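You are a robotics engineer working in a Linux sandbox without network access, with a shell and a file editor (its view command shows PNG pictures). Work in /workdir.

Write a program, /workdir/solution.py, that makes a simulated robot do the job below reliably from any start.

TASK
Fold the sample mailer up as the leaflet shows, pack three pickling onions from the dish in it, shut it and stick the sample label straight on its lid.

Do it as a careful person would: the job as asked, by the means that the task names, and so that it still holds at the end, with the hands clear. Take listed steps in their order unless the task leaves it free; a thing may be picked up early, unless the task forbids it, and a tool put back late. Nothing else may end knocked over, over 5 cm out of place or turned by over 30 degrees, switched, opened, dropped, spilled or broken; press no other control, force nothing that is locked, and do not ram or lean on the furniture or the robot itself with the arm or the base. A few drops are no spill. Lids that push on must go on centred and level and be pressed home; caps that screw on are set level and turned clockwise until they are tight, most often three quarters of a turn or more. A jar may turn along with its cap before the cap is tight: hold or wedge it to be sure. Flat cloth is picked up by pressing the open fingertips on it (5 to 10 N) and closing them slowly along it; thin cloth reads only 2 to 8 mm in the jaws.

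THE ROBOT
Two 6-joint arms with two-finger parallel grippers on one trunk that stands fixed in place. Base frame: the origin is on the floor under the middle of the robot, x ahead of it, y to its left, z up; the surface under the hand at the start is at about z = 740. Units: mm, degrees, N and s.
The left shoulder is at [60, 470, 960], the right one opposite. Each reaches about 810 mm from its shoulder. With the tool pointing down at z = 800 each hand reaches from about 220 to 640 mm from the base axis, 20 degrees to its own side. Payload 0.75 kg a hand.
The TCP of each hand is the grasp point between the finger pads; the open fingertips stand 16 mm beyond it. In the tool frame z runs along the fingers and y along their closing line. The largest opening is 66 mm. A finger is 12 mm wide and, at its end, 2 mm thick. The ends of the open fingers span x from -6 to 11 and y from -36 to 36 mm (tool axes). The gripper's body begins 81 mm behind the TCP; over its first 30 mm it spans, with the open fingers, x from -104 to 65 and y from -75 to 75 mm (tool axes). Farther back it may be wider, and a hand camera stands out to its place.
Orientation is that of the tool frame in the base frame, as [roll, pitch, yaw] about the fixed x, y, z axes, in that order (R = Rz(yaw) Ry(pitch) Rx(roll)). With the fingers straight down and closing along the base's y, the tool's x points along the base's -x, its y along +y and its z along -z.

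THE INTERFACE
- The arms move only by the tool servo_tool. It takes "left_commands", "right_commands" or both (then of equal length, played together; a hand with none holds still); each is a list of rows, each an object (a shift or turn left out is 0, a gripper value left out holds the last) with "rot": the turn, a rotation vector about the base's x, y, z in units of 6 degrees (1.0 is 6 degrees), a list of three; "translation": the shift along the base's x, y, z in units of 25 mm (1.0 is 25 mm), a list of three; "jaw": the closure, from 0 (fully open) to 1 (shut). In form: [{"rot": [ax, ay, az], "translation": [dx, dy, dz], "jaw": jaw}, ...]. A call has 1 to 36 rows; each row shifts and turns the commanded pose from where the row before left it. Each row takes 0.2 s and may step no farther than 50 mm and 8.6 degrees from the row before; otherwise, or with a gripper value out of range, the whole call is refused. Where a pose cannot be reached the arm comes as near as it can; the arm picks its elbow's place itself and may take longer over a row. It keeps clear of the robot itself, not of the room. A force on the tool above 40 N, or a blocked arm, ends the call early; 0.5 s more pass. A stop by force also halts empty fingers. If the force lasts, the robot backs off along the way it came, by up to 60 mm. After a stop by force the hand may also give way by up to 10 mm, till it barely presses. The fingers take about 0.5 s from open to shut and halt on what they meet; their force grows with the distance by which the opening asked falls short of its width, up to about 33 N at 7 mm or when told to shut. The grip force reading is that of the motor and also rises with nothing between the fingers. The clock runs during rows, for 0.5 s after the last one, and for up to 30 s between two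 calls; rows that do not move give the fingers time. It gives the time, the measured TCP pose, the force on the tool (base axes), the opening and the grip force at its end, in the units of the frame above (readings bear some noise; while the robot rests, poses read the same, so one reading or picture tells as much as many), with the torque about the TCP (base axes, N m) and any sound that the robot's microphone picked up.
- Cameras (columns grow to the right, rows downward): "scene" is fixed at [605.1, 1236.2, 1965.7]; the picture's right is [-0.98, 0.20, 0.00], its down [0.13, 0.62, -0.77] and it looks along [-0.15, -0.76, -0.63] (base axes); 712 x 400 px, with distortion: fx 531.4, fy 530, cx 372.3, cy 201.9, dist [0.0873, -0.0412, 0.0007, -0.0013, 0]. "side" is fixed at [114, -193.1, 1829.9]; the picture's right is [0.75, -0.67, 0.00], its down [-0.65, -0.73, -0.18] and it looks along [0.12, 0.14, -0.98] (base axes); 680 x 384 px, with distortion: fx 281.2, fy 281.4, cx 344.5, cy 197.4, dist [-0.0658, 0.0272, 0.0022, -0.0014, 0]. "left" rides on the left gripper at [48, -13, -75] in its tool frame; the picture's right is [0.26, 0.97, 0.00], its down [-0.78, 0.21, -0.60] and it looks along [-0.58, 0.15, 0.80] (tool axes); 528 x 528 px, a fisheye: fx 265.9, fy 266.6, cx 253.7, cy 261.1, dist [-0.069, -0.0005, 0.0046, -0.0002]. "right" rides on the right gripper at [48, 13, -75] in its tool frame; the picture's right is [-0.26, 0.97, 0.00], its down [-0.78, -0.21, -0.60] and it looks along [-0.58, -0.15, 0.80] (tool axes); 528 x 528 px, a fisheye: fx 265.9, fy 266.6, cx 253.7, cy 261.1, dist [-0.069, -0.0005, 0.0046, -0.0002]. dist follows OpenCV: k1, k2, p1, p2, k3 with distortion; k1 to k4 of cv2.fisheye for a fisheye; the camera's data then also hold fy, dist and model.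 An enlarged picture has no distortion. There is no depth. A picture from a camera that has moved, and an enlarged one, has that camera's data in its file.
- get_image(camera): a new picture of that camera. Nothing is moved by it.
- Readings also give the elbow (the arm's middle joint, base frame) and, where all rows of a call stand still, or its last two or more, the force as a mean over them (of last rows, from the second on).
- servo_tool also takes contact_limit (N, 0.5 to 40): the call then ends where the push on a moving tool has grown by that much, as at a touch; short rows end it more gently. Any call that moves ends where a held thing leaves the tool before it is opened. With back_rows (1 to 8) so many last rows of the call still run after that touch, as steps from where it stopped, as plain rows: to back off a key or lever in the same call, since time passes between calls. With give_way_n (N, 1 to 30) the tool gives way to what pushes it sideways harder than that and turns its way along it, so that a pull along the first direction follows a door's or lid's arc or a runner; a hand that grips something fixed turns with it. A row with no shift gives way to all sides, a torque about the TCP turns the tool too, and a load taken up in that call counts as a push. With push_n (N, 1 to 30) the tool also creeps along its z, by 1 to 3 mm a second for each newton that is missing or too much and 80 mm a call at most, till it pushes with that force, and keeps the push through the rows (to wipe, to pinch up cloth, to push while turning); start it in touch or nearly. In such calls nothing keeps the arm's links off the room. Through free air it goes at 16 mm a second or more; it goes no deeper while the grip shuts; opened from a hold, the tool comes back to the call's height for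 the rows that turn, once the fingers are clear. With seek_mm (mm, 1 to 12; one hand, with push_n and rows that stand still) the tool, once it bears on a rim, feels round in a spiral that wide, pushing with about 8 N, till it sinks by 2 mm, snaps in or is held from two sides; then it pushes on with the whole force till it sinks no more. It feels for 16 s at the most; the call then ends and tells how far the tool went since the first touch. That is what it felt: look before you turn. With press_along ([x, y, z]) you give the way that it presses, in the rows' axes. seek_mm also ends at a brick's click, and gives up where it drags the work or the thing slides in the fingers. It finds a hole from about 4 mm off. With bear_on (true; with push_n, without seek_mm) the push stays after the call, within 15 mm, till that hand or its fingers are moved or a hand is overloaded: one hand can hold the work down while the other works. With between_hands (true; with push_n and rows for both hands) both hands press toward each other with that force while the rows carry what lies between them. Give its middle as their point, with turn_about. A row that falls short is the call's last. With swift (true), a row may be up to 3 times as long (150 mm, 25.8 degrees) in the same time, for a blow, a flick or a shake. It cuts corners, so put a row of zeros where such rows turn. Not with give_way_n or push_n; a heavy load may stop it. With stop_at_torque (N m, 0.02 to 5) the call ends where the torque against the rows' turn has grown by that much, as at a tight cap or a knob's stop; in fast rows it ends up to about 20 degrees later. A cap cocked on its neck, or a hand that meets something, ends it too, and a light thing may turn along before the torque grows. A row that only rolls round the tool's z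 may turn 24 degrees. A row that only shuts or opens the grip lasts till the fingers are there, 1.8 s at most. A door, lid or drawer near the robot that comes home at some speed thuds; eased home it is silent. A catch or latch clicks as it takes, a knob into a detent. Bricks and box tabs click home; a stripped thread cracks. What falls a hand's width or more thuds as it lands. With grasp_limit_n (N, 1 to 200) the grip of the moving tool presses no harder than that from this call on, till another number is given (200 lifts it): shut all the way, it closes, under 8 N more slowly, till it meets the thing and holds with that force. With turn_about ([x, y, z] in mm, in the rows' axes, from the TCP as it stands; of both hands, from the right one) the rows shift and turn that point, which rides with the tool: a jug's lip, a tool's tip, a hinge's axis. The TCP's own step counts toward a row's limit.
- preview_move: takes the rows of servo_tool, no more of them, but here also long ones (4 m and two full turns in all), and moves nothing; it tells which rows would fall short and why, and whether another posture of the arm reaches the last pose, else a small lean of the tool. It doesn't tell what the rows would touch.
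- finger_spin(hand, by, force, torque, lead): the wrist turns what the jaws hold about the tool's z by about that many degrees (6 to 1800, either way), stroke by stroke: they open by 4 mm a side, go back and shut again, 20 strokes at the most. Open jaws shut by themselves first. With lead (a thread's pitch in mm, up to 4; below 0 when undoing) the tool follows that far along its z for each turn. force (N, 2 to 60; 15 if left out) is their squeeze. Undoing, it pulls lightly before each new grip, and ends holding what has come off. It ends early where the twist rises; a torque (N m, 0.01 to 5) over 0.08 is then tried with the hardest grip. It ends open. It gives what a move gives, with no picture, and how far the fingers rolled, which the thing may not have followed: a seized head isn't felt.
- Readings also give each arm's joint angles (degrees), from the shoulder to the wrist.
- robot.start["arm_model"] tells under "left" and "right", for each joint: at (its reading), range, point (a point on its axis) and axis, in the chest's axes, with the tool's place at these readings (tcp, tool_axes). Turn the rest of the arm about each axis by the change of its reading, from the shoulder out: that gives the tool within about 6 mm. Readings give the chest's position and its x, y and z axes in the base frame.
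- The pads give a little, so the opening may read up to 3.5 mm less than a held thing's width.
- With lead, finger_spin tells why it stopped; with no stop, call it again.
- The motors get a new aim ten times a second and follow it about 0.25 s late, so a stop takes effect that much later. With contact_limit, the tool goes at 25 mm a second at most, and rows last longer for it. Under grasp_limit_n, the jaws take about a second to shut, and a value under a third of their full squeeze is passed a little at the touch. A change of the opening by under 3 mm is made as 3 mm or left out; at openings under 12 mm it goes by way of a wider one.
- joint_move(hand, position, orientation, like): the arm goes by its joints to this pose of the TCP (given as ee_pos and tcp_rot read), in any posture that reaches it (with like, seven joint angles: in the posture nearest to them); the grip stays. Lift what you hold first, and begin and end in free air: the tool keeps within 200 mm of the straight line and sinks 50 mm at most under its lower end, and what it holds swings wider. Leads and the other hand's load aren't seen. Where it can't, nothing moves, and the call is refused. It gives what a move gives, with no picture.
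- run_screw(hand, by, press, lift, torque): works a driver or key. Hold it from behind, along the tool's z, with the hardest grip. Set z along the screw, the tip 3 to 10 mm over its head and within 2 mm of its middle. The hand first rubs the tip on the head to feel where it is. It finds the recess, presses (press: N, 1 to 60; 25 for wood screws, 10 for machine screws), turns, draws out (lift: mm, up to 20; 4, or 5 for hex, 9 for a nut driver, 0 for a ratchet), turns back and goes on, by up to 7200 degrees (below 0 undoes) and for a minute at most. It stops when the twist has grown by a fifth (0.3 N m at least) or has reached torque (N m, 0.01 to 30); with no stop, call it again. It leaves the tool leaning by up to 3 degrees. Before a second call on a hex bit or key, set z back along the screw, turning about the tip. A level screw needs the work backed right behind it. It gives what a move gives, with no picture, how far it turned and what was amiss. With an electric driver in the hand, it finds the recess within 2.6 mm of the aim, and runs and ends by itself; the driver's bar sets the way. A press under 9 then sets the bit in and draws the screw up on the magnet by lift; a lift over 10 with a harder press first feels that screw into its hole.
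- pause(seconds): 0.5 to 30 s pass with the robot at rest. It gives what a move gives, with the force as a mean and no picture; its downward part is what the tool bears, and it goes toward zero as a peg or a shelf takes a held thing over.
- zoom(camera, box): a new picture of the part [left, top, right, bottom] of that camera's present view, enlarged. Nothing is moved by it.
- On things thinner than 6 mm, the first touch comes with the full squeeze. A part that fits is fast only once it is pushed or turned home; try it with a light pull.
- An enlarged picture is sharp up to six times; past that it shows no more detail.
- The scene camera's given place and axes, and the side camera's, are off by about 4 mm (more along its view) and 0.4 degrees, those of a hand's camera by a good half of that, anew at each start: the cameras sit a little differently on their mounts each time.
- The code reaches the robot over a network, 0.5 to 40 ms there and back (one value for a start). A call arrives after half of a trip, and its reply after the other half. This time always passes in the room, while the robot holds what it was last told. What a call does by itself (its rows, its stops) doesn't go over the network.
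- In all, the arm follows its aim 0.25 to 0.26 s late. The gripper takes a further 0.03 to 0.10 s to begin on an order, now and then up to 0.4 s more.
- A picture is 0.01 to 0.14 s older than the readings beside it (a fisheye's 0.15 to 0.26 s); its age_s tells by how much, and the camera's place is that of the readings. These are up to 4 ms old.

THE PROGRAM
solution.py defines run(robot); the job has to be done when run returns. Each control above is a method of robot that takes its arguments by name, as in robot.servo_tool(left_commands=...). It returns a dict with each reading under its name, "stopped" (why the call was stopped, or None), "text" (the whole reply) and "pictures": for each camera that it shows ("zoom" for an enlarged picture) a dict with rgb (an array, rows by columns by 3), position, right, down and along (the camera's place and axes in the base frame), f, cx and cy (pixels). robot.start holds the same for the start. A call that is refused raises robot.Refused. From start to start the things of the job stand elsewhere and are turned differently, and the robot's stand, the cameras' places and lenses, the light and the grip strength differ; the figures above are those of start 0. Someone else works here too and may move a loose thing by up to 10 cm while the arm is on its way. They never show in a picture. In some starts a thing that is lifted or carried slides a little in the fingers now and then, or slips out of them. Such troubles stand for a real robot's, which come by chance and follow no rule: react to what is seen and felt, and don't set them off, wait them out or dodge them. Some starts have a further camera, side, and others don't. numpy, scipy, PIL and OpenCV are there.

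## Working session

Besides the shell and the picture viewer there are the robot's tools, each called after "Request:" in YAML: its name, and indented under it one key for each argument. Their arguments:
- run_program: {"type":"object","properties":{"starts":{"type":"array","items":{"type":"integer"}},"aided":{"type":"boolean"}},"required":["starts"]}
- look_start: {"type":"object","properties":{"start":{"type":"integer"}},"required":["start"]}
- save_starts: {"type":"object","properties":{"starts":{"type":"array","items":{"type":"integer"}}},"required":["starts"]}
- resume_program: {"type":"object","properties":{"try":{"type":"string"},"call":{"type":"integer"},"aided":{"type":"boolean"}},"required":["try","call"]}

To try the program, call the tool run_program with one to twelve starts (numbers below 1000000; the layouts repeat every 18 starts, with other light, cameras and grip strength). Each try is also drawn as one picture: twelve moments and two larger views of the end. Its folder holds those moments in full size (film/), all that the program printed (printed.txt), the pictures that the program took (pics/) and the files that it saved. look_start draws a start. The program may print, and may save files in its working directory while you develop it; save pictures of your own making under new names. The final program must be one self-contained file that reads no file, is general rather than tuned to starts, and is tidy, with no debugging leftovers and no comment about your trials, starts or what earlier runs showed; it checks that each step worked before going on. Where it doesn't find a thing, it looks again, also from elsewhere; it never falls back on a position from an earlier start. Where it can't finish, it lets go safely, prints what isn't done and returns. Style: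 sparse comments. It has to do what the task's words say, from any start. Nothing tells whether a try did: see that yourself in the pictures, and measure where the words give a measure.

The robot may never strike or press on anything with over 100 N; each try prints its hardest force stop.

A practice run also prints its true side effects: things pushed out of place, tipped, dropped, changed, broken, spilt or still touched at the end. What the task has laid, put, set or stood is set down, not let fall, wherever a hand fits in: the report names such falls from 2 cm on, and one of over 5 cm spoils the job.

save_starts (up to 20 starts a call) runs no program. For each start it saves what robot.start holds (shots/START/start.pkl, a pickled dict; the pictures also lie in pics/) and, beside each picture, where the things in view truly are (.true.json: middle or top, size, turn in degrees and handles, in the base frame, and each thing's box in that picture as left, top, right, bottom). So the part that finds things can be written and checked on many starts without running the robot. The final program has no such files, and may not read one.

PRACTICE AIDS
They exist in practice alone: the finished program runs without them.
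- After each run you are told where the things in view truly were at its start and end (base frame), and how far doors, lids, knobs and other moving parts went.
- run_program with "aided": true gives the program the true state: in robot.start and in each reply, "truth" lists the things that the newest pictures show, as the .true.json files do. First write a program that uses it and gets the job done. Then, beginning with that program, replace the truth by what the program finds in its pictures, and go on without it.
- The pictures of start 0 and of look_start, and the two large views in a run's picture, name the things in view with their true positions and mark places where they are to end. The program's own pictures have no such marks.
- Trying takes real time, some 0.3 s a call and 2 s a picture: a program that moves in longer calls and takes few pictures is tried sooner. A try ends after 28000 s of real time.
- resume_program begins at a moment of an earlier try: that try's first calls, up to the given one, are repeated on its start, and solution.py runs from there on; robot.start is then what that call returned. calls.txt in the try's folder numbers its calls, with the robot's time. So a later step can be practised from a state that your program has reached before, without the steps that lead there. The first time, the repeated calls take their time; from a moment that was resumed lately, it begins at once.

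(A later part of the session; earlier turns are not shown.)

```bash
cd /workdir && cat src/e_arm.py src/f_rig.py src/d_things.py
```

```text
JOINTS = (0, 1, 3, 4, 5, 6)
STIFFNESS = vec(1.3, 4.0, 4.5, 0.7, 2.6, 0.15)  # N m a degree


class FixedCamera:
    """A room camera's error of place and aim."""

    def __init__(self):
        self.errors, self.white = np.zeros(6), None
        self.spread = np.diag(np.repeat([5.0, 0.4], 3) ** 2)

    def state(self):
        return None

    def camera(self, given, state):
        T = shifted(given, self.errors)
        return T, T[:3, 3], np.eye(6)


class Hand:
    """One arm: its readings, its last command, and the model of where it truly is."""

    def __init__(self, name, start):
        self.name, self.side = name, 1 if name == "left" else -1
        model = start["arm_model"][name]
        chest = vec(*start["chest position"])
        self.at = np.array(model["at"])[list(JOINTS)]
        self.range = np.array(model["range"])[list(JOINTS)]
        self.points = np.array(model["point"])[list(JOINTS)] + chest
        self.axes = np.array([unit(model["axis"][j]) for j in JOINTS])
        axes = Rotation.from_matrix(np.array(model["tool_axes"]).T).as_matrix()
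        self.home = pose(axes, model["tcp"] + chest)
        self.update(start)
        self.jaw = 0.0
        # A joint rests short of its command: by its play in the way it last went, and by its sag.
        self.lag = vec(0.18, 0.7, 0.4, 0.16, 0.18, 0.12, 0.66, 0.53, 0.38, 0.38, 0.2, 0.7, 0.4)
        self.lag_spread = np.diag(np.r_[np.zeros(6), 0.03 + 0.12 * self.lag] ** 2)
        self.restart()
        # Joint offsets, then the shift and turn of the camera on its mount.
        self.errors, self.white = np.zeros(12), None
        self.spread = np.diag(vec(0.6, 0.8, 0.8, 2.5, 2.5, 3.5, 2.5, 2.5, 2.5, 0.25, 0.25, 0.25) ** 2)
        self.local = np.zeros(6)

    def update(self, reply):
        n = self.name
        R = Rotation.from_euler("xyz", reply[n + "_tcp_rot"], degrees=True).as_matrix()
        self.read = pose(R, reply[n + "_ee_pos"])
        self.q = np.array(reply[n + "_joint angles"], float)[list(JOINTS)]
        self.force = vec(*reply[n + "_ft_force"])
        self.width = reply[n + "_gripper_width"]

    def restart(self):
        """At the start and after a stop, the command is the one that keeps the arm where it is."""
        self.goal, self.bend, self.lean, self.push = self.q.copy(), np.zeros(6), np.zeros(6), np.zeros(3)
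        self.command = self.chain(self.q + self.lag_terms(self.q) @ self.lag)[0]
        self.lag_spread[:6, :6] += np.diag([2, 2, 3, 0.8, 0.5, 0.2]) ** 2

    def step(self, q, jaw, push):
        """The servo row that brings the arm to these joint angles, pushing with that force."""
        bend = self.deflection(q, push)
        self.lean = np.clip(self.lean + (q + bend - self.goal - self.bend) / 0.15, -1, 1)
        self.goal, self.bend, self.jaw, self.push = q, bend, jaw, push
        d = difference(self.chain(q + bend + self.lag_terms(q) @ self.lag)[0], self.command)
        d /= max(1, np.linalg.norm(d[:3]) / 49, np.linalg.norm(d[3:]) / 8.5)
        self.command = shifted(self.command, d)
        return {"translation": (d[:3] / 25).tolist(), "rot": (d[3:] / 6).tolist(), "jaw": float(jaw)}

    def lag_terms(self, q):
        T, axes, points = self.chain(q)
        weight = T[:3, 3] - 120 * T[:3, 2]
        levers = ((1, (weight - points[1]) / 400), (2, (weight - points[2]) / 300),
                  (1, (points[2] - points[1]) / 300), (3, T[:3, 2]), (4, T[:3, 2]))
        A = np.hstack([np.diag(self.lean), np.zeros((6, 7))])
        for k, (j, lever) in enumerate(levers):
            A[j, 6 + k] = axes[j] @ np.cross(lever, Z)
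        for j in (1, 2):
            A[j, 10 + j] = self.lean[j] * (abs(A[j, 5 + j]) - 1)
        return A

    def learn_lag(self, drift):
        """Refines the lag, and where the command really lies, from a hand at rest in free air."""
        J, P = self.jacobian(self.q)[1], self.lag_spread
        P[:3, :3] += np.eye(3) * drift ** 2
        H = np.hstack([-np.eye(6), J @ self.lag_terms(self.q)])
        H[3:, 3:6] = -self.read[:3, :3]
        noise = J @ np.diag((0.25 + self.lag[:6] * (1 - np.abs(self.lean))) ** 2) @ J.T + 0.01 * np.eye(6)
        gain = P @ H.T @ np.linalg.inv(H @ P @ H.T + noise)
        step = gain @ (difference(self.command, self.read) - H[:, 6:] @ self.lag)
        self.lag_spread = P - gain @ H @ P
        self.lag = self.lag + step[6:]
        self.command = shifted(self.command, np.r_[step[:3], self.read[:3, :3] @ step[3:6]])

    def chain(self, q):
        """Tool pose, and each joint's axis and point, at these joint angles."""
        T, axes, points = np.eye(4), [], []
        turns = Rotation.from_rotvec(self.axes * np.radians(q - self.at)[:, None]).as_matrix()
        for R, a, p in zip(turns, self.axes, self.points):
            axes.append(T[:3, :3] @ a)
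            points.append(apply(T, p))
            T = T @ pose(R, p - R @ p)
        return T @ self.home, np.array(axes), np.array(points)

    def jacobian(self, q):
        T, axes, points = self.chain(q)
        return T, np.vstack([np.radians(np.cross(axes, T[:3, 3] - points)).T, axes.T])

    def state(self):
        return self.q.copy(), self.read.copy()

    def corrected(self, q, read):
        return self.chain(q + self.errors[:6])[0] @ inv(self.chain(q)[0]) @ read

    def camera(self, given, state):
        """True camera pose, the TCP, and how both change with each calibration error."""
        tool = self.corrected(*state)
        T = tool @ shifted(np.eye(4), self.errors[6:]) @ inv(state[1]) @ given
        J = self.jacobian(state[0] + self.errors[:6])[1]
        return T, tool[:3, 3], np.hstack([J, np.kron(np.eye(2), tool[:3, :3])])

    @property
    def T(self):
        """Where the tool truly is."""
        return shifted(self.corrected(self.q, self.read), self.local)

    @property
    def aimed(self):
        """Where the tool is meant to be."""
        return shifted(self.chain(self.goal + self.errors[:6])[0], self.local)

    def deflection(self, q, force):
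        return np.degrees(self.jacobian(q)[1][:3].T @ force) / 1000 / STIFFNESS

    def solve(self, target, q, offset=0.0):
        """Joint angles near q that give this pose, and by how much they miss it."""
        scale = vec(1, 1, 1, 3, 3, 3)
        for _ in range(30):
            T, J = self.jacobian(q)
            e = difference(target, T) * scale
            if np.abs(e).max() < 0.05:
                break
            J = J * scale[:, None]
            step = np.linalg.solve(J.T @ J + 0.01 * np.eye(6), J.T @ e)
            q = np.clip(q + step / max(1, np.abs(step).max() / 15), *(self.range.T + [[3], [-3]] + offset))
        return q, np.abs(e).max()

    def posture(self, target):
        """Joint angles for a pose, with the elbow up and the wrist bent down."""
        for roll in (0, 110, -110):
            q, miss = self.solve(shifted(target, -self.local), vec(40, 20, 80, 0, 70, roll), self.errors[:6])
            if miss < 1.5 and q[4] > 0:
                return q - self.errors[:6]
        raise OutOfReach(f"the {self.name} hand can't reach {np.round(target[:3, 3])}")

    def rows_between(self, a, b):
        poses = [self.chain(q)[0] for q in np.linspace(a, b, 7)]
        d = np.array([difference(A, B) for A, B in zip(poses, poses[1:])]) * 6
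        return int(max(*np.linalg.norm(d[:, :3], axis=1) / 32, *np.linalg.norm(d[:, 3:], axis=1) / 7.5)) + 1

    def route(self, end, jaw, things):
        """Postures by way of which the gripper gets to `end` well clear of these points."""
        def room(q):
            return clearance(self.chain(q + self.errors[:6])[0], min(jaw, self.jaw), things)

        nodes = [self.goal, end]
        stops = [self.posture(pose(aim(-Z, -X), vec(1, self.side, 1) * at))[:3]
                 for at in ((330, 260, 900), (290, 150, 900), (330, 330, 980), (300, 60, 960), (420, 300, 900))]
        for q in nodes[:2]:
            T = self.chain(q)[0]
            aside = [self.solve(shifted(T, d), q) for d in (45 * Z, 100 * Z, -60 * T[:3, 2], 70 * self.side * Y)]
            nodes += [p for p, miss in aside if miss < 1.5] + [np.r_[stop, q[3:]] for stop in stops]
        need = [min(25, room(q) - 2) for q in nodes[:2]] + [25] * len(nodes)
        cost = np.array([[3 + np.abs((a - b) * (1, 1, 1, 0.5, 0.5, 0.5)).max() for b in nodes] for a in nodes])
        checked = set()
        while True:
            towards, path = dijkstra(cost, indices=1, return_predecessors=True)[1], [0]
            while path[-1] != 1:
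                path.append(towards[path[-1]])
            legs = {(min(leg), max(leg)) for leg in zip(path, path[1:])} - checked
            if not legs:
                return [nodes[k] for k in path[1:]]
            for i, j in legs:
                least = min(room(q) for q in np.linspace(nodes[i], nodes[j], 2 * self.rows_between(nodes[i], nodes[j]) + 1))
                cost[i, j] = cost[j, i] = cost[i, j] + 3 * max(0, min(need[i], need[j]) - least) ** 2 + 1e4 * (least <= 0)
            checked |= legs


def hull(jaw):
    """The gripper as boxes in its tool frame: rail, camera, motor, wrist and three parts of the fingers."""
    half = 33 * (1 - jaw)
    return np.array([[(-25, -77, -112), (25, 77, -82)], [(40, -25, -100), (65, 25, -75)],
                     [(-104, -27, -150), (-30, 27, -105)], [(-35, -35, -235), (35, 35, -112)],
                     [(-27, -half - 38, -82), (31, half + 38, -45)], [(-20, -half - 25, -45), (24, half + 25, -15)],
                     [(-12, -half - 13, -15), (16, half + 13, 16)]], float)


def box_points(low, high, step=22):
    axes = [np.linspace(a, b, int((b - a) / step) + 2) for a, b in zip(low, high)]
    grid = np.stack(np.meshgrid(*axes), -1).reshape(-1, 3)
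    return grid[np.any((grid == low) | (grid == high), 1)]


def clearance(T, jaw, points):
    """How near a gripper at this pose comes to the points or the table."""
    boxes = hull(jaw)
    q = apply(inv(T), points[np.linalg.norm(points - apply(T, -100 * Z), axis=1) < 200])[:, None]
    gaps = np.linalg.norm(np.maximum(np.maximum(boxes[:, 0] - q, q - boxes[:, 1]), 0), axis=2)
    return min(gaps.min(initial=50), T[2, 3] + (boxes * T[2, :3]).min(1).sum(1).min() - TABLE)


def difference(A, B):
    return np.r_[A[:3, 3] - B[:3, 3], rotvec(A[:3, :3] @ B[:3, :3].T)]


def shifted(T, d):
    d = np.asarray(d, float)
    R = T[:3, :3] if len(d) == 3 else from_rotvec(d[3:]) @ T[:3, :3]
    return pose(R, T[:3, 3] + d[:3])


def between(A, B, t):
    return shifted(A, difference(B, A) * t)


class Rig:
    """Both arms and the cameras; poses given to it are true ones in the base frame."""

    def __init__(self, robot):
        self.robot = robot
        self.left, self.right = Hand("left", robot.start), Hand("right", robot.start)
        self.hands = (self.left, self.right)
        self.fixed = {n: View(p) for n, p in robot.start["pictures"].items() if n not in ("left", "right")}
        self.sources = {"left": self.left, "right": self.right, **{name: FixedCamera() for name in self.fixed}}
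        self.reply, self.clicks = robot.start, 0

    def take(self, reply):
        self.reply = reply
        heard(reply)
        self.clicks += str(reply.get("heard")).count("click")
        for hand in self.hands:
            hand.update(reply)
        return reply

    def wait(self, seconds=0.5):
        self.take(self.robot.pause(seconds=seconds))

    def shot(self, camera, box=None):
        if box is None:
            picture = seen(self.robot.get_image(camera=camera))["pictures"][camera]
        else:
            picture = seen(self.robot.zoom(camera=camera, box=[int(b) for b in box]))["pictures"]["zoom"]
        source = self.sources[camera]
        return Shot(picture, source, (0.8, 0.2) if source in self.hands else (0.3, 0.02))

    def close_ups(self, points, margin):
        """What each room camera shows of these points and that many mm around them."""
        shots = []
        for name, view in self.fixed.items():
            uv, size = view.project(points), view.rgb.shape[1::-1]
            pad = margin * view.f[0] / np.linalg.norm(points.mean(0) - view.T[:3, 3])
            low, high = np.clip([uv.min(0) - pad, uv.max(0) + pad], 0, size)
            if min(high - low) > 20:
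                shots.append(self.shot(name, [*low, *high]))
        return shots

    def reaches(self, hand, T):
        """Whether the arm can go to a pose nearby without meeting the robot's body."""
        d = difference(T, hand.T)
        row = {"translation": (d[:3] / 25).tolist(), "rot": (d[3:] / 6).tolist()}
        return "fall short" not in self.robot.preview_move(**{hand.name + "_commands": [row]})["text"]

    def plan(self, paths, speed, spin):
        """Joint angles, jaw values and pushes, row by row, for paths played in step."""
        rows = {hand: [] for hand in paths}
        q = {h: h.goal + h.errors[:6] for h in paths}
        here = {h: (h.aimed, h.jaw, h.push) for h in paths}
        for k in range(max(len(path) for path in paths.values())):
            goal = {}
            for hand, path in paths.items():
                step = path[min(k, len(path) - 1)]
                step = step if isinstance(step, tuple) else (step,)
                goal[hand] = [old if new is None else new for new, old in zip(step + (None, None), here[hand])]
            count = 1
            for hand in paths:
                d = difference(goal[hand][0], here[hand][0])
                count = max(count, np.linalg.norm(d[:3]) / speed, np.linalg.norm(d[3:]) / spin,
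                            np.linalg.norm(goal[hand][2] - here[hand][2]) / 4)
            count = int(np.ceil(count - 1e-3))
            for hand in paths:
                (A, _, a), (B, jaw, b) = here[hand], goal[hand]
                for t in np.arange(1, count + 1) / count:
                    target = shifted(between(A, B, t), -hand.local)
                    q[hand], miss = hand.solve(target, q[hand], hand.errors[:6])
                    if miss > 1.5:
                        raise OutOfReach(f"the {hand.name} hand can't reach {np.round(target[:3, 3])} ({np.round(q[hand])})")
                    rows[hand].append((q[hand] - hand.errors[:6], jaw, a + (b - a) * t))
            here = goal
        return rows

    def play(self, rows, **options):
        while count := min(36, len(next(iter(rows.values())))):
            commands = {hand.name + "_commands": [hand.step(*row) for row in path[:count]] for hand, path in rows.items()}
            stopped = self.take(self.robot.servo_tool(**commands, **options))["stopped"]
            if short := [hand for hand in rows if f"{hand.name} hand out of reach" in self.reply["text"]]:
                for hand in rows:
                    hand.restart()
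                raise OutOfReach(f"the {short[0].name} hand fell short")
            if stopped:
                log("STOP", stopped[:70])
                rows = {h: rows.get(h) or [(h.goal, h.jaw, h.push)] * len(next(iter(rows.values()))) for h in self.hands}
                for hand in self.hands:
                    hand.restart()
                row = re.search(r"row (\d+).*held thing", stopped)
                if not row:
                    return stopped
                count = int(row[1]) - 1 if int(row[1]) > 1 else 0
            rows = {hand: path[count:] for hand, path in rows.items()}
        return None

    def move(self, paths, speed=30, spin=7, **options):
        """paths: hand -> poses, or (pose, jaw, push) with None for no change. Tells why it was stopped, if it was."""
        holders = {h: h.push for h in self.hands if h not in paths and h.push.any()}
        stopped = self.play(self.plan(paths, speed, spin), **options)
        if stopped and holders:
            self.play(self.plan({h: [(h.aimed, None, 0.7 * push)] for h, push in holders.items()}, speed, spin))
        return stopped

    def swing(self, hand, postures, jaw):
        """Takes a hand through these joint angles, so that the wrist rolls the way it can."""
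        rows = [(q, jaw, np.zeros(3)) for a, b in zip([hand.goal] + postures, postures)
                for q in np.linspace(a, b, hand.rows_between(a, b) + 1)[1:]]
        if stopped := self.play({hand: rows}):
            raise Failed(f"a hand met something on its way: {stopped}")

    def fly(self, paths, speed=30, spin=7, within=None):
        """A move through free air; with a tolerance, the hands are then trimmed to it."""
        rows = self.plan(paths, speed, spin)
        stopped = self.play({hand: path + path[-1:] for hand, path in rows.items()})
        for attempt in range(5):
            if stopped:
                raise Failed(f"a hand met something on its way: {stopped}")
            for hand in rows:
                hand.learn_lag(0.2 if attempt == 0 else 1.0)
            rows = {h: [(h.goal, h.jaw, h.push)] * 2 for h in rows
                    if within and attempt < 4 and np.linalg.norm(difference(h.aimed, h.T)[:3]) > within}
            if not rows:
                return
            for hand in rows:
                off = hand.goal - hand.q
                hand.lean = np.where(np.abs(off) > 0.12, np.sign(off), hand.lean)
            stopped = self.play(rows)


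def level_grid(low, high, z, step):
    grid = np.mgrid[low[0]:high[0]:step, low[1]:high[1]:step].transpose(1, 2, 0)
    return np.dstack([grid, np.full(grid.shape[:2], z)])


def onion_colour(shot, mailer):
    """Where a picture is yellower than the mailer's card."""
    uv = shot.project(mailer.points())[None]
    hues = sample(shot.hue, uv)[shot.inside(uv) & (sample(shot.card, uv) > 0.5)]
    hue = np.median(hues) if len(hues) > 40 else 0.55
    return shot.card * np.clip((shot.hue - hue - 0.04) / 0.06, 0, 1) * np.clip((shot.light - 0.2) / 0.15, 0, 1)


def find_onions(shots, mailer):
    """The middles of the onions in view, the surest first."""
    grid = level_grid((130, -440), (660, 600), TABLE + 23, 2.0)
    onion, table = np.zeros((2, *grid.shape[:2]))
    for shot in shots:
        uv = shot.project(grid)
        weight = shot.inside(uv) * (1 if shot.fisheye else 0.4)
        onion += weight * sample(onion_colour(shot, mailer), uv)
        table += weight * sample(shot.clear, uv)
    mask = onion / (onion + 2 * table + 0.1)
    r = 2 * np.hypot(*np.mgrid[-20:21, -20:21])
    disc, ring = r < 19, (r > 28) & (r < 40)
    score, found = cv2.filter2D(mask, -1, disc / disc.sum() - ring / ring.sum()), []
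    while score.max() > 0.3:
        middle = grid[np.unravel_index(score.argmax(), score.shape)]
        score[np.linalg.norm(grid - middle, axis=2) < 34] = 0
        for _ in range(3):
            near = mask * (np.linalg.norm(grid - middle, axis=2) < 23)
            middle = np.tensordot(near, grid) / near.sum()
        found.append(middle)
    return found


FEEDER_TOP = TABLE + 75


def label_frame(place, z=FEEDER_TOP):
    """x runs along the label from its free end, y across it; the origin is its middle."""
    return pose(turn(Z, place[2]), (*place[:2], z))


def spot_labels(shot):
    """The likeliest places of a white label on its dark feeder: x, y and heading."""
    grid = level_grid((120, -600), (560, -180), FEEDER_TOP, 3.0)
    cells = np.mgrid[-110:111:3, -110:111:3, 0:1].reshape(3, -1).T
    uv, headings, scores = shot.project(grid), range(-60, 61, 6), []
    light, shown = sample(shot.light, uv), shot.inside(uv)
    shade = np.where(shown, np.clip(light / np.percentile(light[shown], 85), 0.4, 0.8) * 5 - 3, 0)
    for heading in headings:
        a, b, _ = (cells @ turn(Z, heading)).T.reshape(3, 74, 74)
        white = (np.abs(a) < 42) & (np.abs(b) < 27)
        dark = (a > -15) & (a < 90) & (np.abs(b) < 55) & ((a > 48) | (np.abs(b) > 33))
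        scores.append(np.minimum(cv2.filter2D(shade, -1, white / white.sum()), cv2.filter2D(shade, -1, -1.0 * dark / dark.sum())))
    scores, places = np.array(scores), []
    for _ in range(4):
        k, i, j = np.unravel_index(scores.argmax(), scores.shape)
        places.append(vec(*grid[i, j, :2], headings[k]))
        scores[:, np.linalg.norm(grid - grid[i, j], axis=2) < 30] = -1
    return places


def fit_label(shots, place, z=FEEDER_TOP, reach=12):
    """The place near this one at which the label's outline parts white from darker ground, and how clearly it does."""
    along, across = np.arange(-42, 43, 3.0), np.arange(-27, 28, 3.0)
    rim = np.array([(a, 30 * s, 0, 0, s, 0) for a in along for s in (1, -1)] + [(45 * s, b, 0, s, 0, 0) for b in across for s in (1, -1)])
    for step, width in ((reach / 4, 3.0), (1.0, 1.5), (0.3, 1.0)):
        offsets = np.mgrid[-4:5, -4:5, -4:5].reshape(3, -1).T * (step, step, min(step, 2.0))
        frames = np.array([label_frame(place + d, z) for d in offsets])
        inner, outer = (np.einsum("kij,nj->kni", frames[:, :3, :3], rim[:, :3] + k * rim[:, 3:]) + frames[:, None, :3, 3]
                        for k in (-width, width))
        score = 0
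        for shot in shots:
            a, b, blue = shot.project(inner), shot.project(outer), shot.colour[..., 2]
            score = score + np.mean(np.clip(sample(blue, a) - sample(blue, b), -0.1, 0.4) * shot.inside(b), 1)
        place = place + offsets[score.argmax()]
    return place, score.max() / 0.4
```

```bash
cd /workdir && cat src/i_pack.py src/j_label.py
```

```text
# Flaps of the lid: a point on the crease, the way out, the hand's tilt, its start behind the lid, its push, its last opening.
TUCK = (vec(5, 109.8), vec(0, 1), 30, -20, 2.5, 22)
WING = (vec(87.3, 60), vec(1, 0), 60, -34, 1.2, 0)


class Packer(Folder):
    """The onions and the lid."""

    def onions(self, shots):
        """The onions in view: those outside the mailer, and (in its frame) those in it."""
        found = [(p, apply(inv(self.mailer.T), p)) for p in find_onions(shots, self.mailer)]
        return [p for p, q in found if np.any(np.abs(q[:2]) > (100, 60))], [q for _, q in found if np.all(np.abs(q[:2]) < (85, 50))]

    def find_dish(self, least):
        """Looks for loose onions, from further places while fewer than that many show. The dish lies along their row."""
        rig, hand = self.rig, self.hand(-1)
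        for at in ((330, 330, 950), (420, 280, 960), (300, 420, 940), (330, 120, 980)):
            self.go(-1, pose(aim(-Z, -X), at), 0)
            loose = self.onions([rig.shot(name) for name in (hand.name, *rig.fixed)])[0]
            if len(loose) >= least:
                break
        if len(loose) >= 3:
            middle = np.mean(loose[:3], 0)
            self.row = np.linalg.svd(loose[:3] - middle)[2][0]
            dish = pose(np.column_stack([self.row, np.cross(Z, self.row), Z]), (*middle[:2], TABLE))
            self.around["dish"] = apply(dish, box_points((-122, -47, 0), (122, 47, 18), 10))
        self.around["onions"] = np.reshape([p + box_points((-18, -18, -18), (18, 18, 22)) for p in loose], (-1, 3))
        log("onions", loose)
        return loose

    def grasp_pose(self, middle):
        """A hand over an onion, pitched as it will be in the mailer, with its camera on a side that the arm allows."""
        for side in (-1, 1):
            hand = self.hand(side)
            for across in (self.row, np.cross(Z, self.row)):
                for camera in sorted((np.cross(Z, across), np.cross(across, Z)), key=lambda d: d @ vec(1, side, 0)):
                    T = pose(aim(camera * sin(20) - Z * cos(20), camera), middle + 4 * Z)
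                    with suppress(OutOfReach):
                        if min(hand.posture(shifted(T, up * Z))[4] for up in (0, 90)) > 15 and clearance(T, 0, BOUNDS) > 5:
                            return side, T
        raise OutOfReach("an onion lies out of reach")

    def pick(self, middle):
        """Takes up an onion, following it if it has been moved. Tells which hand has it, and from where."""
        rig = self.rig
        for _ in range(3):
            side, T = self.grasp_pose(middle)
            hand = self.hand(side)
            self.go(side, shifted(T, 75 * Z), 0.1, 100)
            near = self.onions([rig.shot(hand.name)])[0]
            if not near:
                raise Moved("an onion has been moved")
            middle, last = min(near, key=lambda p: np.linalg.norm(p - middle)), middle
            log("onion", last, middle, [t['centre'] for t in rig.robot.get_image(camera=hand.name).get('truth', []) if t['name'] == 'pickling onion'])
            if np.linalg.norm(middle - last) < 20:
                break
        T = shifted(T, middle - last)
        rig.fly({hand: [shifted(T, -40 * T[:3, 2])]}, within=1.5)
        rig.move({hand: [T]}, speed=10)
        rig.move({hand: [(T, 1)] * 8}, grasp_limit_n=8)
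        log("grip", hand.width, rig.reply['left_grasp_force'], (hand.T - T)[:3, 3])
        rig.move({hand: [shifted(T, 80 * Z)]}, speed=16)
        if not self.has_onion(side):
            raise Failed("an onion was missed")
        return side, T

    def has_onion(self, side):
        return 28 < self.hand(side).width < 56

    def set_down(self, side, T):
        rig, hand = self.rig, self.hand(side)
        rig.fly({hand: [shifted(T, 12 * Z)]}, speed=12, within=2)
        rig.move({hand: [T]}, speed=4)
        rep(self, 'set %s' % (hand.T - T)[:3, 3])
        rig.move({hand: [(hand.aimed, 1 - min(hand.width + 11, 66) / 66)] * 4}, grasp_limit_n=200)
        rig.move({hand: [shifted(T, 85 * Z)]}, speed=12)

    def put(self, side, u, v):
        """Sets the onion in a hand on the mailer's floor."""
        for _ in range(3):
            back = turn(X, np.interp(v, (-22, 20), (8, 24))) @ lean(-side * u / 4.5)
            T = self.tool(side, vec(side * u, v, 29) - 16 * back, back, Y)
            self.go(side, shifted(T, 85 * Z), 1, 105)
            if self.look() < 6:
                break
        if not self.has_onion(side):
            raise Failed("an onion slipped")
        self.set_down(side, T)

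    def count(self, expected):
        """Looks into the mailer, from further places while fewer onions show than are expected."""
        shots = []
        for u, tilt in ((15, 10), (50, 5), (-25, 20)):
            self.go(-1, self.tool(-1, vec(u, -20, 120), turn(X, 25) @ lean(tilt), Y), 0, 130)
            shots.append(self.rig.shot("left"))
            self.packed = self.onions(shots)[1]
            log("packed", self.packed)
            if len(self.packed) >= expected:
                break

    def on_lid(self, side, u, s, n, tilt, gap, finger=False):
        """Jaws across the lid; s runs up from its hinge and n out of its inner face. finger: the tip on that side is meant."""
        F = panel_frames(self.mailer.angles)["lid"]
        back, camera = F[:3, :3] @ vec(sin(tilt), cos(tilt), 0), F[:3, :3] @ vec(-cos(tilt), sin(tilt), 0)
        return self.tool(side, apply(F, (u, 121.4 + s, n)), back, camera, F[:3, 2] if finger else None, gap), 1 - gap / 66

    def over_wing(self, side):
        """Open jaws on either side of a wing: clear of it, and at the lid."""
        n = 27 * sin(self.angle("wing" + suffix(side)))
        return self.on_lid(side, 170, 100, n, 75, 66), self.on_lid(side, 56, 72, n, 75, 66)

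    def hold_lid(self, side):
        hand, (clear, near) = self.hand(side), self.over_wing(side)
        self.go(side, *clear)
        self.confirm()
        self.rig.fly({hand: [near]}, speed=15, within=1.5)
        self.rig.move({hand: [self.on_lid(side, 56, 72, 0, 75, 0)] * 4}, grasp_limit_n=200)

    def flap_path(self, side, flap, further=0):
        """One finger sweeps a flap of the lid round to its inner face while the other passes behind the lid."""
        hinge, out, tilt, behind, force, _ = flap
        steps = ((60, behind - 2, 0), (38, behind, 0), (41, 10, 1), (37, 32, 1), (26 + further / 3, 42 + further, 0.8),
                 (8 + further / 3, 46 + further, 0.4), (-14 + further / 3, 42 + further / 2, 0), (-30, 31, 0))
        return [(*self.on_lid(side, *hinge + d * out, n, tilt, 66, True), self.along(side, -force * push * Y)) for d, n, push in steps]

    def squeeze_path(self, side, flap):
        hinge, out, tilt, _, _, gap = flap
        steps = (-2, 52), (2, 38), (gap / 2 + 2, gap + 12), *[(gap / 2, gap)] * 4
        return [self.on_lid(side, *hinge - 36 * out, n, tilt, g) for n, g in steps]

    def crease_flap(self, side, flap, further):
        """Tells if it ends with the flap squeezed toward the lid. further allows for the mailer giving way to a stiff crease."""
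        rig, hand, holder, path = self.rig, self.hand(side), self.hand(-side), self.flap_path(side, flap, further)
        hinge, out, tilt, *_ = flap
        self.go(side, *path[0][:2])
        rig.fly({hand: [path[1]]}, speed=15)
        for T, jaw, push in path[2:]:
            self.work({hand: [(T, jaw, push)], holder: [(holder.aimed, None, -push)]}, speed=6)
            rep(self, 'swept %s %s' % tuple(self.mailer.T[:3, :3].T @ (h.T - h.aimed)[:3, 3] for h in rig.hands), 'wingL', 'wingR', 'tuck', 'lid')
            if np.linalg.norm(difference(hand.T, hand.aimed)[:3]) > 16:
                away = [(*self.on_lid(side, *hinge + d * out, 30, tilt, 66, True), np.zeros(3)) for d in (20, 75)]
                self.work({hand: away, holder: [(holder.aimed, None, np.zeros(3))]}, speed=8)
                log("JAM")
                return False
        self.work({hand: self.squeeze_path(side, flap)}, speed=4, grasp_limit_n=15)
        rep(self, 'squeezed %.1f' % hand.width, 'wingL', 'wingR', 'tuck', 'lid', 'back')
        return True

    def leave_flap(self, flap, *sides):
        """Lets a squeezed flap spring back slowly against the finger."""
        hinge, out, tilt, _, _, least = flap
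        steps = (-36, 7, 14), (-36, 12, 24), (-33, 18, 36), (-30, 24, 50), (-26, 28, 66), (-12, 36, 66), (8, 38, 66), (26, 34, 66), (75, 34, 66)
        self.rig.move({self.hand(side): [self.on_lid(side, *hinge + d * out, max(n, least + 4), tilt, gap, True)
                                         for d, n, gap in steps if gap > least + 4 for _ in range(2)] for side in sides}, speed=6, grasp_limit_n=200)
        rep(self, 'left', 'wingL', 'wingR', 'tuck', 'lid', 'back')

    def fold_wing(self, side):
        """Ends with the wing pinched flat on the lid, which the jaws feel as two layers of card."""
        name = "wing" + suffix(side)
        for _ in range(3):
            if self.crease_flap(side, WING, 8 if self.angle(name) < 12 else 0):
                if 4.5 < self.hand(side).width < 12:
                    return self.expect(**{name: 170})
                self.leave_flap(WING, side)
            self.look(**{name: (-40, 110)})
        raise Failed("a wing of the lid won't fold")

    def crease_lid(self):
        """One hand holds the lid while the other folds the tuck flap and its own wing; then they swap."""
        side = 1 if self.angle("wingL") < max(45, self.angle("wingR")) else -1
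        self.hold_lid(-side)
        for further in (9, 14, 3):
            if self.angle("tuck") > 48:
                break
            if self.crease_flap(side, TUCK, further):
                self.leave_flap(TUCK, side)
                self.expect(tuck=78)
            self.look(tuck=(0, 110))
        if self.angle("tuck") < 45:
            raise Failed("the tuck flap won't fold")
        self.fold_wing(side)
        clear, near = self.over_wing(-side)
        self.rig.move({self.hand(-side): [near] * 3 + [clear]}, speed=12)
        self.fold_wing(-side)
        self.leave_wings()

    def leave_wings(self):
        self.rig.wait(8)
        self.leave_flap(WING, -1)
        self.leave_flap(WING, 1)
        self.expect(wingR=98, wingL=98)

    def refold_wings(self):
        """Both hands sweep the creased wings in at once, so that their pushes cancel."""
        paths = {side: [step[:2] for step in self.flap_path(side, WING)] for side in (1, -1)}
        self.travel({self.hand(side): path[0] for side, path in paths.items()})
        self.confirm()
        self.work({self.hand(side): path[1:] for side, path in paths.items()}, speed=6)
        self.work({self.hand(side): self.squeeze_path(side, WING) for side in paths}, speed=4, grasp_limit_n=15)
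        self.leave_wings()

    def corner_pose(self, lid, tuck, wider=0):
        """One fingertip on the lid and the other on the tuck flap."""
        frames = panel_frames({**self.mailer.angles, "lid": lid, "tuck": tuck})
        rear, front = apply(frames["lid"], (15, 199, -2)), apply(frames["tuck"], (15, 271, -2))
        gap = np.linalg.norm(rear - front)
        back = np.cross(X, rear - front) / gap * cos(28) + X * sin(28)
        return self.tool(1, (rear + front) / 2, back, X), max(0, 1 - (gap + wider) / 66)

    def shut(self):
        """Pinches the tuck flap in toward the lid, swings both down till the flap is behind the front wall, and presses the lid home."""
        rig, hand, lid = self.rig, self.hand(1), self.angle("lid")
        N = ('lid', 'tuck', 'back', 'front', 'wingL', 'wingR')

        def on_top(a, pitch, gap):
            at = apply(panel_frames({**self.mailer.angles, "lid": a})["lid"], (15, 199, -2))
            return self.tool(1, at, turn(X, pitch) @ lean(20), X, Y, gap), 1 - gap / 66

        steps = [(p[0], on_top(*p)) for p in ((71, 30, 54), (75, 20, 64), (83, 10, 66), (92, 5, 66)) if p[0] >= min(lid, 83)]
        T, jaw = steps[0][1]
        if lid < 58:
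            tuck, pinched = np.interp(lid, (5, 35), (116, 80)), min(lid + 14, 55)
            arc = [*np.linspace((lid, tuck), (pinched, 118), 4), *np.linspace((pinched, 118), (68, 118), 6)[1:]]
            steps, (T, jaw) = [(a, self.corner_pose(a, t)) for a, t in arc] + steps, self.corner_pose(lid, tuck, 17)
        out = unit(Z + unit(np.cross(self.along(1, X), np.cross(self.along(1, X), T[:3, 2]))))
        self.go(1, shifted(T, 58 * out), jaw, 200)
        self.confirm()
        rig.fly({hand: [shifted(T, 48 * out)]}, within=1.5)
        for a, step in [(lid, (T, jaw))] + steps:
            self.work({hand: [step] * 2}, speed=4, spin=4)
            rep(self, 'arc %d %s w%.0f g%.1f' % (a, self.mailer.T[:3, :3].T @ (hand.T - hand.aimed)[:3, 3], hand.width, rig.reply['right_grasp_force']), *N)
            if np.linalg.norm(difference(hand.T, hand.aimed)[:3]) > 20:
                raise Failed("the lid is blocked")
            self.expect(lid=min(a, 90))
        self.press({hand: hand.aimed}, 7)
        rep(self, 'home %s' % hand.force, *N)
        self.rise([hand], 190)
        self.expect(tuck=90)


LID_TOP = 67.5


class Labeller(Packer):
    """The label: its free end is curled up between upright fingers, then it is laid on the lid."""

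    def find_label(self):
        """Where the label lies on its feeder."""
        rig, hand = self.rig, self.hand(1)
        for at in ((340, -385, 940), (400, -330, 980), (300, -440, 960)):
            self.go(1, pose(aim(-Z, -X), at), 0)
            shot = rig.shot(hand.name)
            place, clear = max((fit_label([shot], guess) for guess in spot_labels(shot)), key=lambda found: found[1])
            log("label", place, round(clear, 2))
            if clear > 0.45:
                self.around["feeder"] = apply(label_frame(place, TABLE), box_points((-22, -60, 0), (99, 60, 76), 10))
                return place
        raise Failed("there is no label on the feeder")

    def take_label(self):
        rig, hand = self.rig, self.hand(1)
        place = self.find_label()
        self.go(1, label_frame(place) @ pose(aim(-Z, -Y), (10, 45, 60)), 0)
        place, clear = fit_label([rig.shot(hand.name)], place, reach=6)
        log("label", place, round(clear, 2))
        if clear < 0.35:
            raise Moved("the label has been moved")
        L = label_frame(place)

        def at(R, along, up, gap=66.0):
            """The middle of the pad on the robot's side, measured from the label's free end."""
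            return L @ pose(R, vec(along - 45, 0, up) - R @ (2, -np.sign(R[0, 1]) * gap / 2, 0))

        for tilt, askew in ((16, 0), (11, 16), (6, 22), (2, 26), (-3, 31), (-8, 36)):
            first, last = (turn(X, -a) @ turn(Z, -a) @ aim(-lean(-t), -Y) for t, a in ((tilt, askew), (max(0, tilt - 8), 0)))
            low = -16 * first[2, 2] - 66 * abs(first[2, 1])
            if rig.reaches(hand, at(first, -15, low)) and rig.reaches(hand, at(last, 13, 21, 0)):
                break
        log("stance", tilt, low)
        self.go(1, at(first, -12, 32), 0, 100)
        self.land({hand: at(first, -8.5, low)}, 3)
        rig.fly({hand: [(at(first, -6, low + 2.5), 0, np.zeros(3)), at(first, 3, low + 2.5)]}, speed=2, within=1.5)
        label_state(self, 'push', L)
        rig.move({hand: [at(first, 7, 10), at(first, 12, 18)]}, speed=2)
        label_state(self, 'half', L)
        rig.fly({hand: [at(first, 18, 23), at(last, 22, 22.5)]}, speed=2, spin=3, within=1.5)
        label_state(self, 'curl', L)
        gaps = [*range(66, 11, -6), 0, 0, 0, 0]
        steps = [(at(last, max(22, 26 - gap / 4), 22.5, gap), 1 - late / 66) for late, gap in zip(gaps, gaps[1:])]
        rig.move({hand: steps}, speed=6.5, grasp_limit_n=200)
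        label_state(self, 'shut', L)
        rig.move({hand: [at(last, *to, 0) for to in ((40, 48), (80, 98), (92, 124))]}, speed=4.5)
        label_state(self, 'off', L)

    def lay_label(self, free=65):
        rig, hand, holder = self.rig, self.hand(1), self.hand(-1)

        def at(v, w, slope=50, gap=0):
            """The lower fingertip, measured from where the label's far end is to lie."""
            return self.tool(1, vec(18, 39.5 + v, LID_TOP + w), lean(90 - slope, -90), X, -Y, gap), 1 - gap / 66

        for _ in range(3):
            self.go(1, *at(-free * cos(50), free * sin(50) + 20), 170)
            if self.look() < 6:
                break
        rig.fly({hand: [at(-free * cos(50), free * sin(50) + 4)]}, within=1)
        rig.move({hand: [at(-(free - 1.5) * cos(a), (free - 1.5) * sin(a)) for a in (46, 46, 35, 22, 8, 8)]}, speed=3)
        label_state(self, 'lay', self.mailer.T)
        T = self.tool(-1, vec(-12, 21, LID_TOP), lean(52, 15), facing(52, 15, 90))
        self.go(-1, shifted(T, 22 * Z), 1, 120)
        self.touch({holder: T}, 6)
        rig.move({hand: [at(1.5 - free, 7, 50, gap) for gap in (7, 14, 20, 20)]})
        rig.move({hand: [at(-20 - free, 8, 50, 20), at(-38 - free, 8, 52, 20)]}, speed=3)
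        label_state(self, 'pulled', self.mailer.T)
        self.lift_off(1, -1)

    def label_on_lid(self):
        """The label's place on the lid (u, v and its turn from straight), if it is there."""
        rig, T = self.rig, self.mailer.T
        self.go(1, self.tool(1, vec(45, 0, 140), lean(10), -X), 1, 140)
        place, clear = fit_label([rig.shot("right")], vec(*apply(T, (17, 0, 0))[:2], self.mailer.place[2] + 90), TABLE + LID_TOP, 20)
        found = vec(*apply(inv(T), (*place[:2], TABLE))[:2], place[2] - self.mailer.place[2] - 90)
        log("on lid", found, round(clear, 2))
        return found if clear > 0.25 else None

    def smooth_label(self, u, v):
        """Wipes the label down, along its middle and its sides, while the other hand holds the lid."""
        hand = self.hand(1)

        def at(across, along):
            return self.tool(1, vec(u + across, v + along, LID_TOP), lean(25, -20), facing(25, -20, 0))

        T = self.tool(-1, vec(66, 0, LID_TOP), lean(34))
        self.travel({hand: (shifted(at(0, 40), 20 * Z), 1), self.hand(-1): (shifted(T, 20 * Z), 1)}, 120)
        self.confirm()
        self.touch({self.hand(-1): T}, 9)
        height = self.touch({hand: at(0, 40)}, 4)[0]
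        stops = np.array([(0, 40), (0, 36), (0, -42), (18, -40), (18, 40), (-18, 40), (-18, -44)])
        for a, b in zip(stops, stops[1:]):
            self.work({hand: [(shifted(at(*b), height * Z), 1, self.along(1, vec(*2 * unit(b - a), -4)))]}, speed=5)
        label_state(self, 'wiped', self.mailer.T)
        self.lift_off(1, -1)
```

```bash
cd /workdir && ls runs | tail -12 && grep -h "^look" runs/137_*/log.txt | sed 's/.*sup \([0-9]*\).*/\1/' | sort -n | head -12 | tr '\n' ' '; echo; grep "^look\|^==\|TROUBLE" runs/144_*/log.txt | cut -c1-200; ls runs/144_*/looks; grep -n "looks/" -l *.py exp/*.py | head
```

```text
137_start147
137_start149
137_start150
137_start152
137_start153
138_start142
139_start142
140_start142
141_start142
142_start142
143_start142
144_start142
145 146 165 185 188 196 202 203 204 204 205 206 
look1 confirm [397 -35 -89] err [ 4.6 -1.8  0.7] sup 474 wingR=98/104
look2 experiment [ 482 -124  -55] err [  4.  -42.6 114.8] sup 66 lid=19/7~2
== 14 lower_lid
look3 confirm [489 -80 -17] err [ 11.5   1.  152.7] sup 44 lid=20/7
TROUBLE the mailer has been moved lower_lid>bring>carry>confirm
look4 withdraw [483 -82  10] err [  4.7  -1.4 180.1] sup 361 lid=24/7~1 wingR=73/103~4 wingL=110/102~3
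look5 attempt [482 -83  10] err [  3.6  -2.4 180. ] sup 337 lid=24/7~1 wingR=72/103~4 wingL=86/nan~4
== 15 lower_lid
look6 confirm [482 -83  10] err [  4.4  -1.9 180. ] sup 342 lid=24/7 wingR=72/103 wingL=86/102
look7 bring [377   7 -45] err [   0.1   -3.3 -185.4] sup 98 lid=24/9 wingR=71/103 wingL=86/102
look8 confirm [336 -48 -10] err [ -20.4  -36.  -154.2] sup 25 lid=23/5 wingR=71/103 wingL=86/102 tilt=0/50
TROUBLE the mailer has been moved lower_lid>bring>carry>confirm
look9 withdraw [327 -74  -4] err [ -23.   -53.3 -147.1] sup 8 lid=90/6~5 wingR=109/103~8 wingL=86/102~8 tilt=0/66
look10 attempt [330 -80 -10] err [ -20.3  -59.2 -153. ] sup 61 lid=42/nan~1 wingR=58/nan~4 wingL=57/102~3 tilt=0/66
== 16 lower_lid
look11 confirm [316 -90  17] err [ -33.7  -68.8 -126.1] sup 24 lid=42/6 wingR=57/103 wingL=57/102 tilt=0/66
TROUBLE the mailer has been moved lower_lid>shut>confirm
look12 withdraw [318 -88  15] err [ -31.6  -66.6 -128.4] sup 44 lid=22/6~2 wingR=52/nan~5 wingL=57/102~8 tilt=0/66
look13 attempt [321 -88  16] err [ -28.8  -67.3 -127.2] sup 39 lid=46/nan~1 wingR=48/nan~4 wingL=57/102~8 tilt=0/66
== 17 lower_lid
look14 confirm [301 -85  30] err [ -48.7  -64.2 -112.7] sup 20 lid=46/6 wingR=48/103 wingL=57/102 tilt=0/66
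TROUBLE the mailer has been moved lower_lid>shut>confirm
look15 withdraw [313 -85  31] err [ -36.8  -63.7 -112.4] sup 36 lid=24/6~3 wingR=74/nan~7 wingL=57/102~8 tilt=0/66
look16 attempt [329 -81  -9] err [ -21.4  -60.3 -151.8] sup 55 lid=42/nan~1 wingR=59/nan~3 wingL=56/102~3 tilt=0/66
== 18 lower_lid
look17 confirm [311 -89  19] err [ -38.7  -68.1 -124.4] sup 12 lid=42/6 wingR=59/103 wingL=56/102 tilt=0/67
TROUBLE the mailer has been moved lower_lid>shut>confirm
look18 withdraw [320 -92  19] err [ -29.7  -70.6 -124.4] sup 38 lid=22/6~2 wingR=54/nan~5 wingL=56/102~8 tilt=0/67
look19 attempt [319 -90  19] err [ -31.   -68.  -124.1] sup 40 lid=40/nan~2 wingR=46/nan~3 wingL=55/102~8 tilt=0/67
== 19 lower_lid
look20 confirm [314 -92  17] err [ -36.3  -69.8 -126.2] sup 23 lid=39/6 wingR=46/103 wingL=55/102 tilt=0/67
TROUBLE the right hand can't reach [ 348. -110.  865.] ([  40.   41.   73.   28.   88. -170.]) lower_lid>shut>work>move>plan
look21 withdraw [314 -92  25] err [ -36.3  -70.2 -118.9] sup 42 lid=34/6~2 wingR=49/nan~3 wingL=55/102~8 tilt=0/67
look22 attempt [311 -88  25] err [ -39.1  -66.4 -119. ] sup 51 lid=47/nan~2 wingR=47/nan~3 wingL=55/102~8 tilt=0/67
== 20 lower_lid
look23 confirm [308 -87  25] err [ -41.7  -64.7 -119.1] sup 23 lid=47/6 wingR=47/102 wingL=55/102 tilt=0/67
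TROUBLE the right hand can't reach [ 342. -107.  865.] ([  42.   42.   69.   24.   92. -170.]) lower_lid>shut>work>move>plan
look24 withdraw [316 -87  26] err [ -33.6  -65.5 -117.7] sup 33 lid=23/6~2 wingR=60/nan~8 wingL=55/102~8 tilt=0/67
look25 attempt [312 -87  25] err [ -37.6  -65.  -119.1] sup 43 lid=47/nan~2 wingR=51/nan~3 wingL=55/102~8 tilt=0/67
1.pkl
10.pkl
11.pkl
12.pkl
13.pkl
14.pkl
15.pkl
16.pkl
17.pkl
18.pkl
19.pkl
2.pkl
20.pkl
21.pkl
22.pkl
23.pkl
24.pkl
25.pkl
3.pkl
4.pkl
5.pkl
6.pkl
7.pkl
8.pkl
9.pkl
lk.py
lkx.py
solution.py
wl.py
exp/dev.py
```

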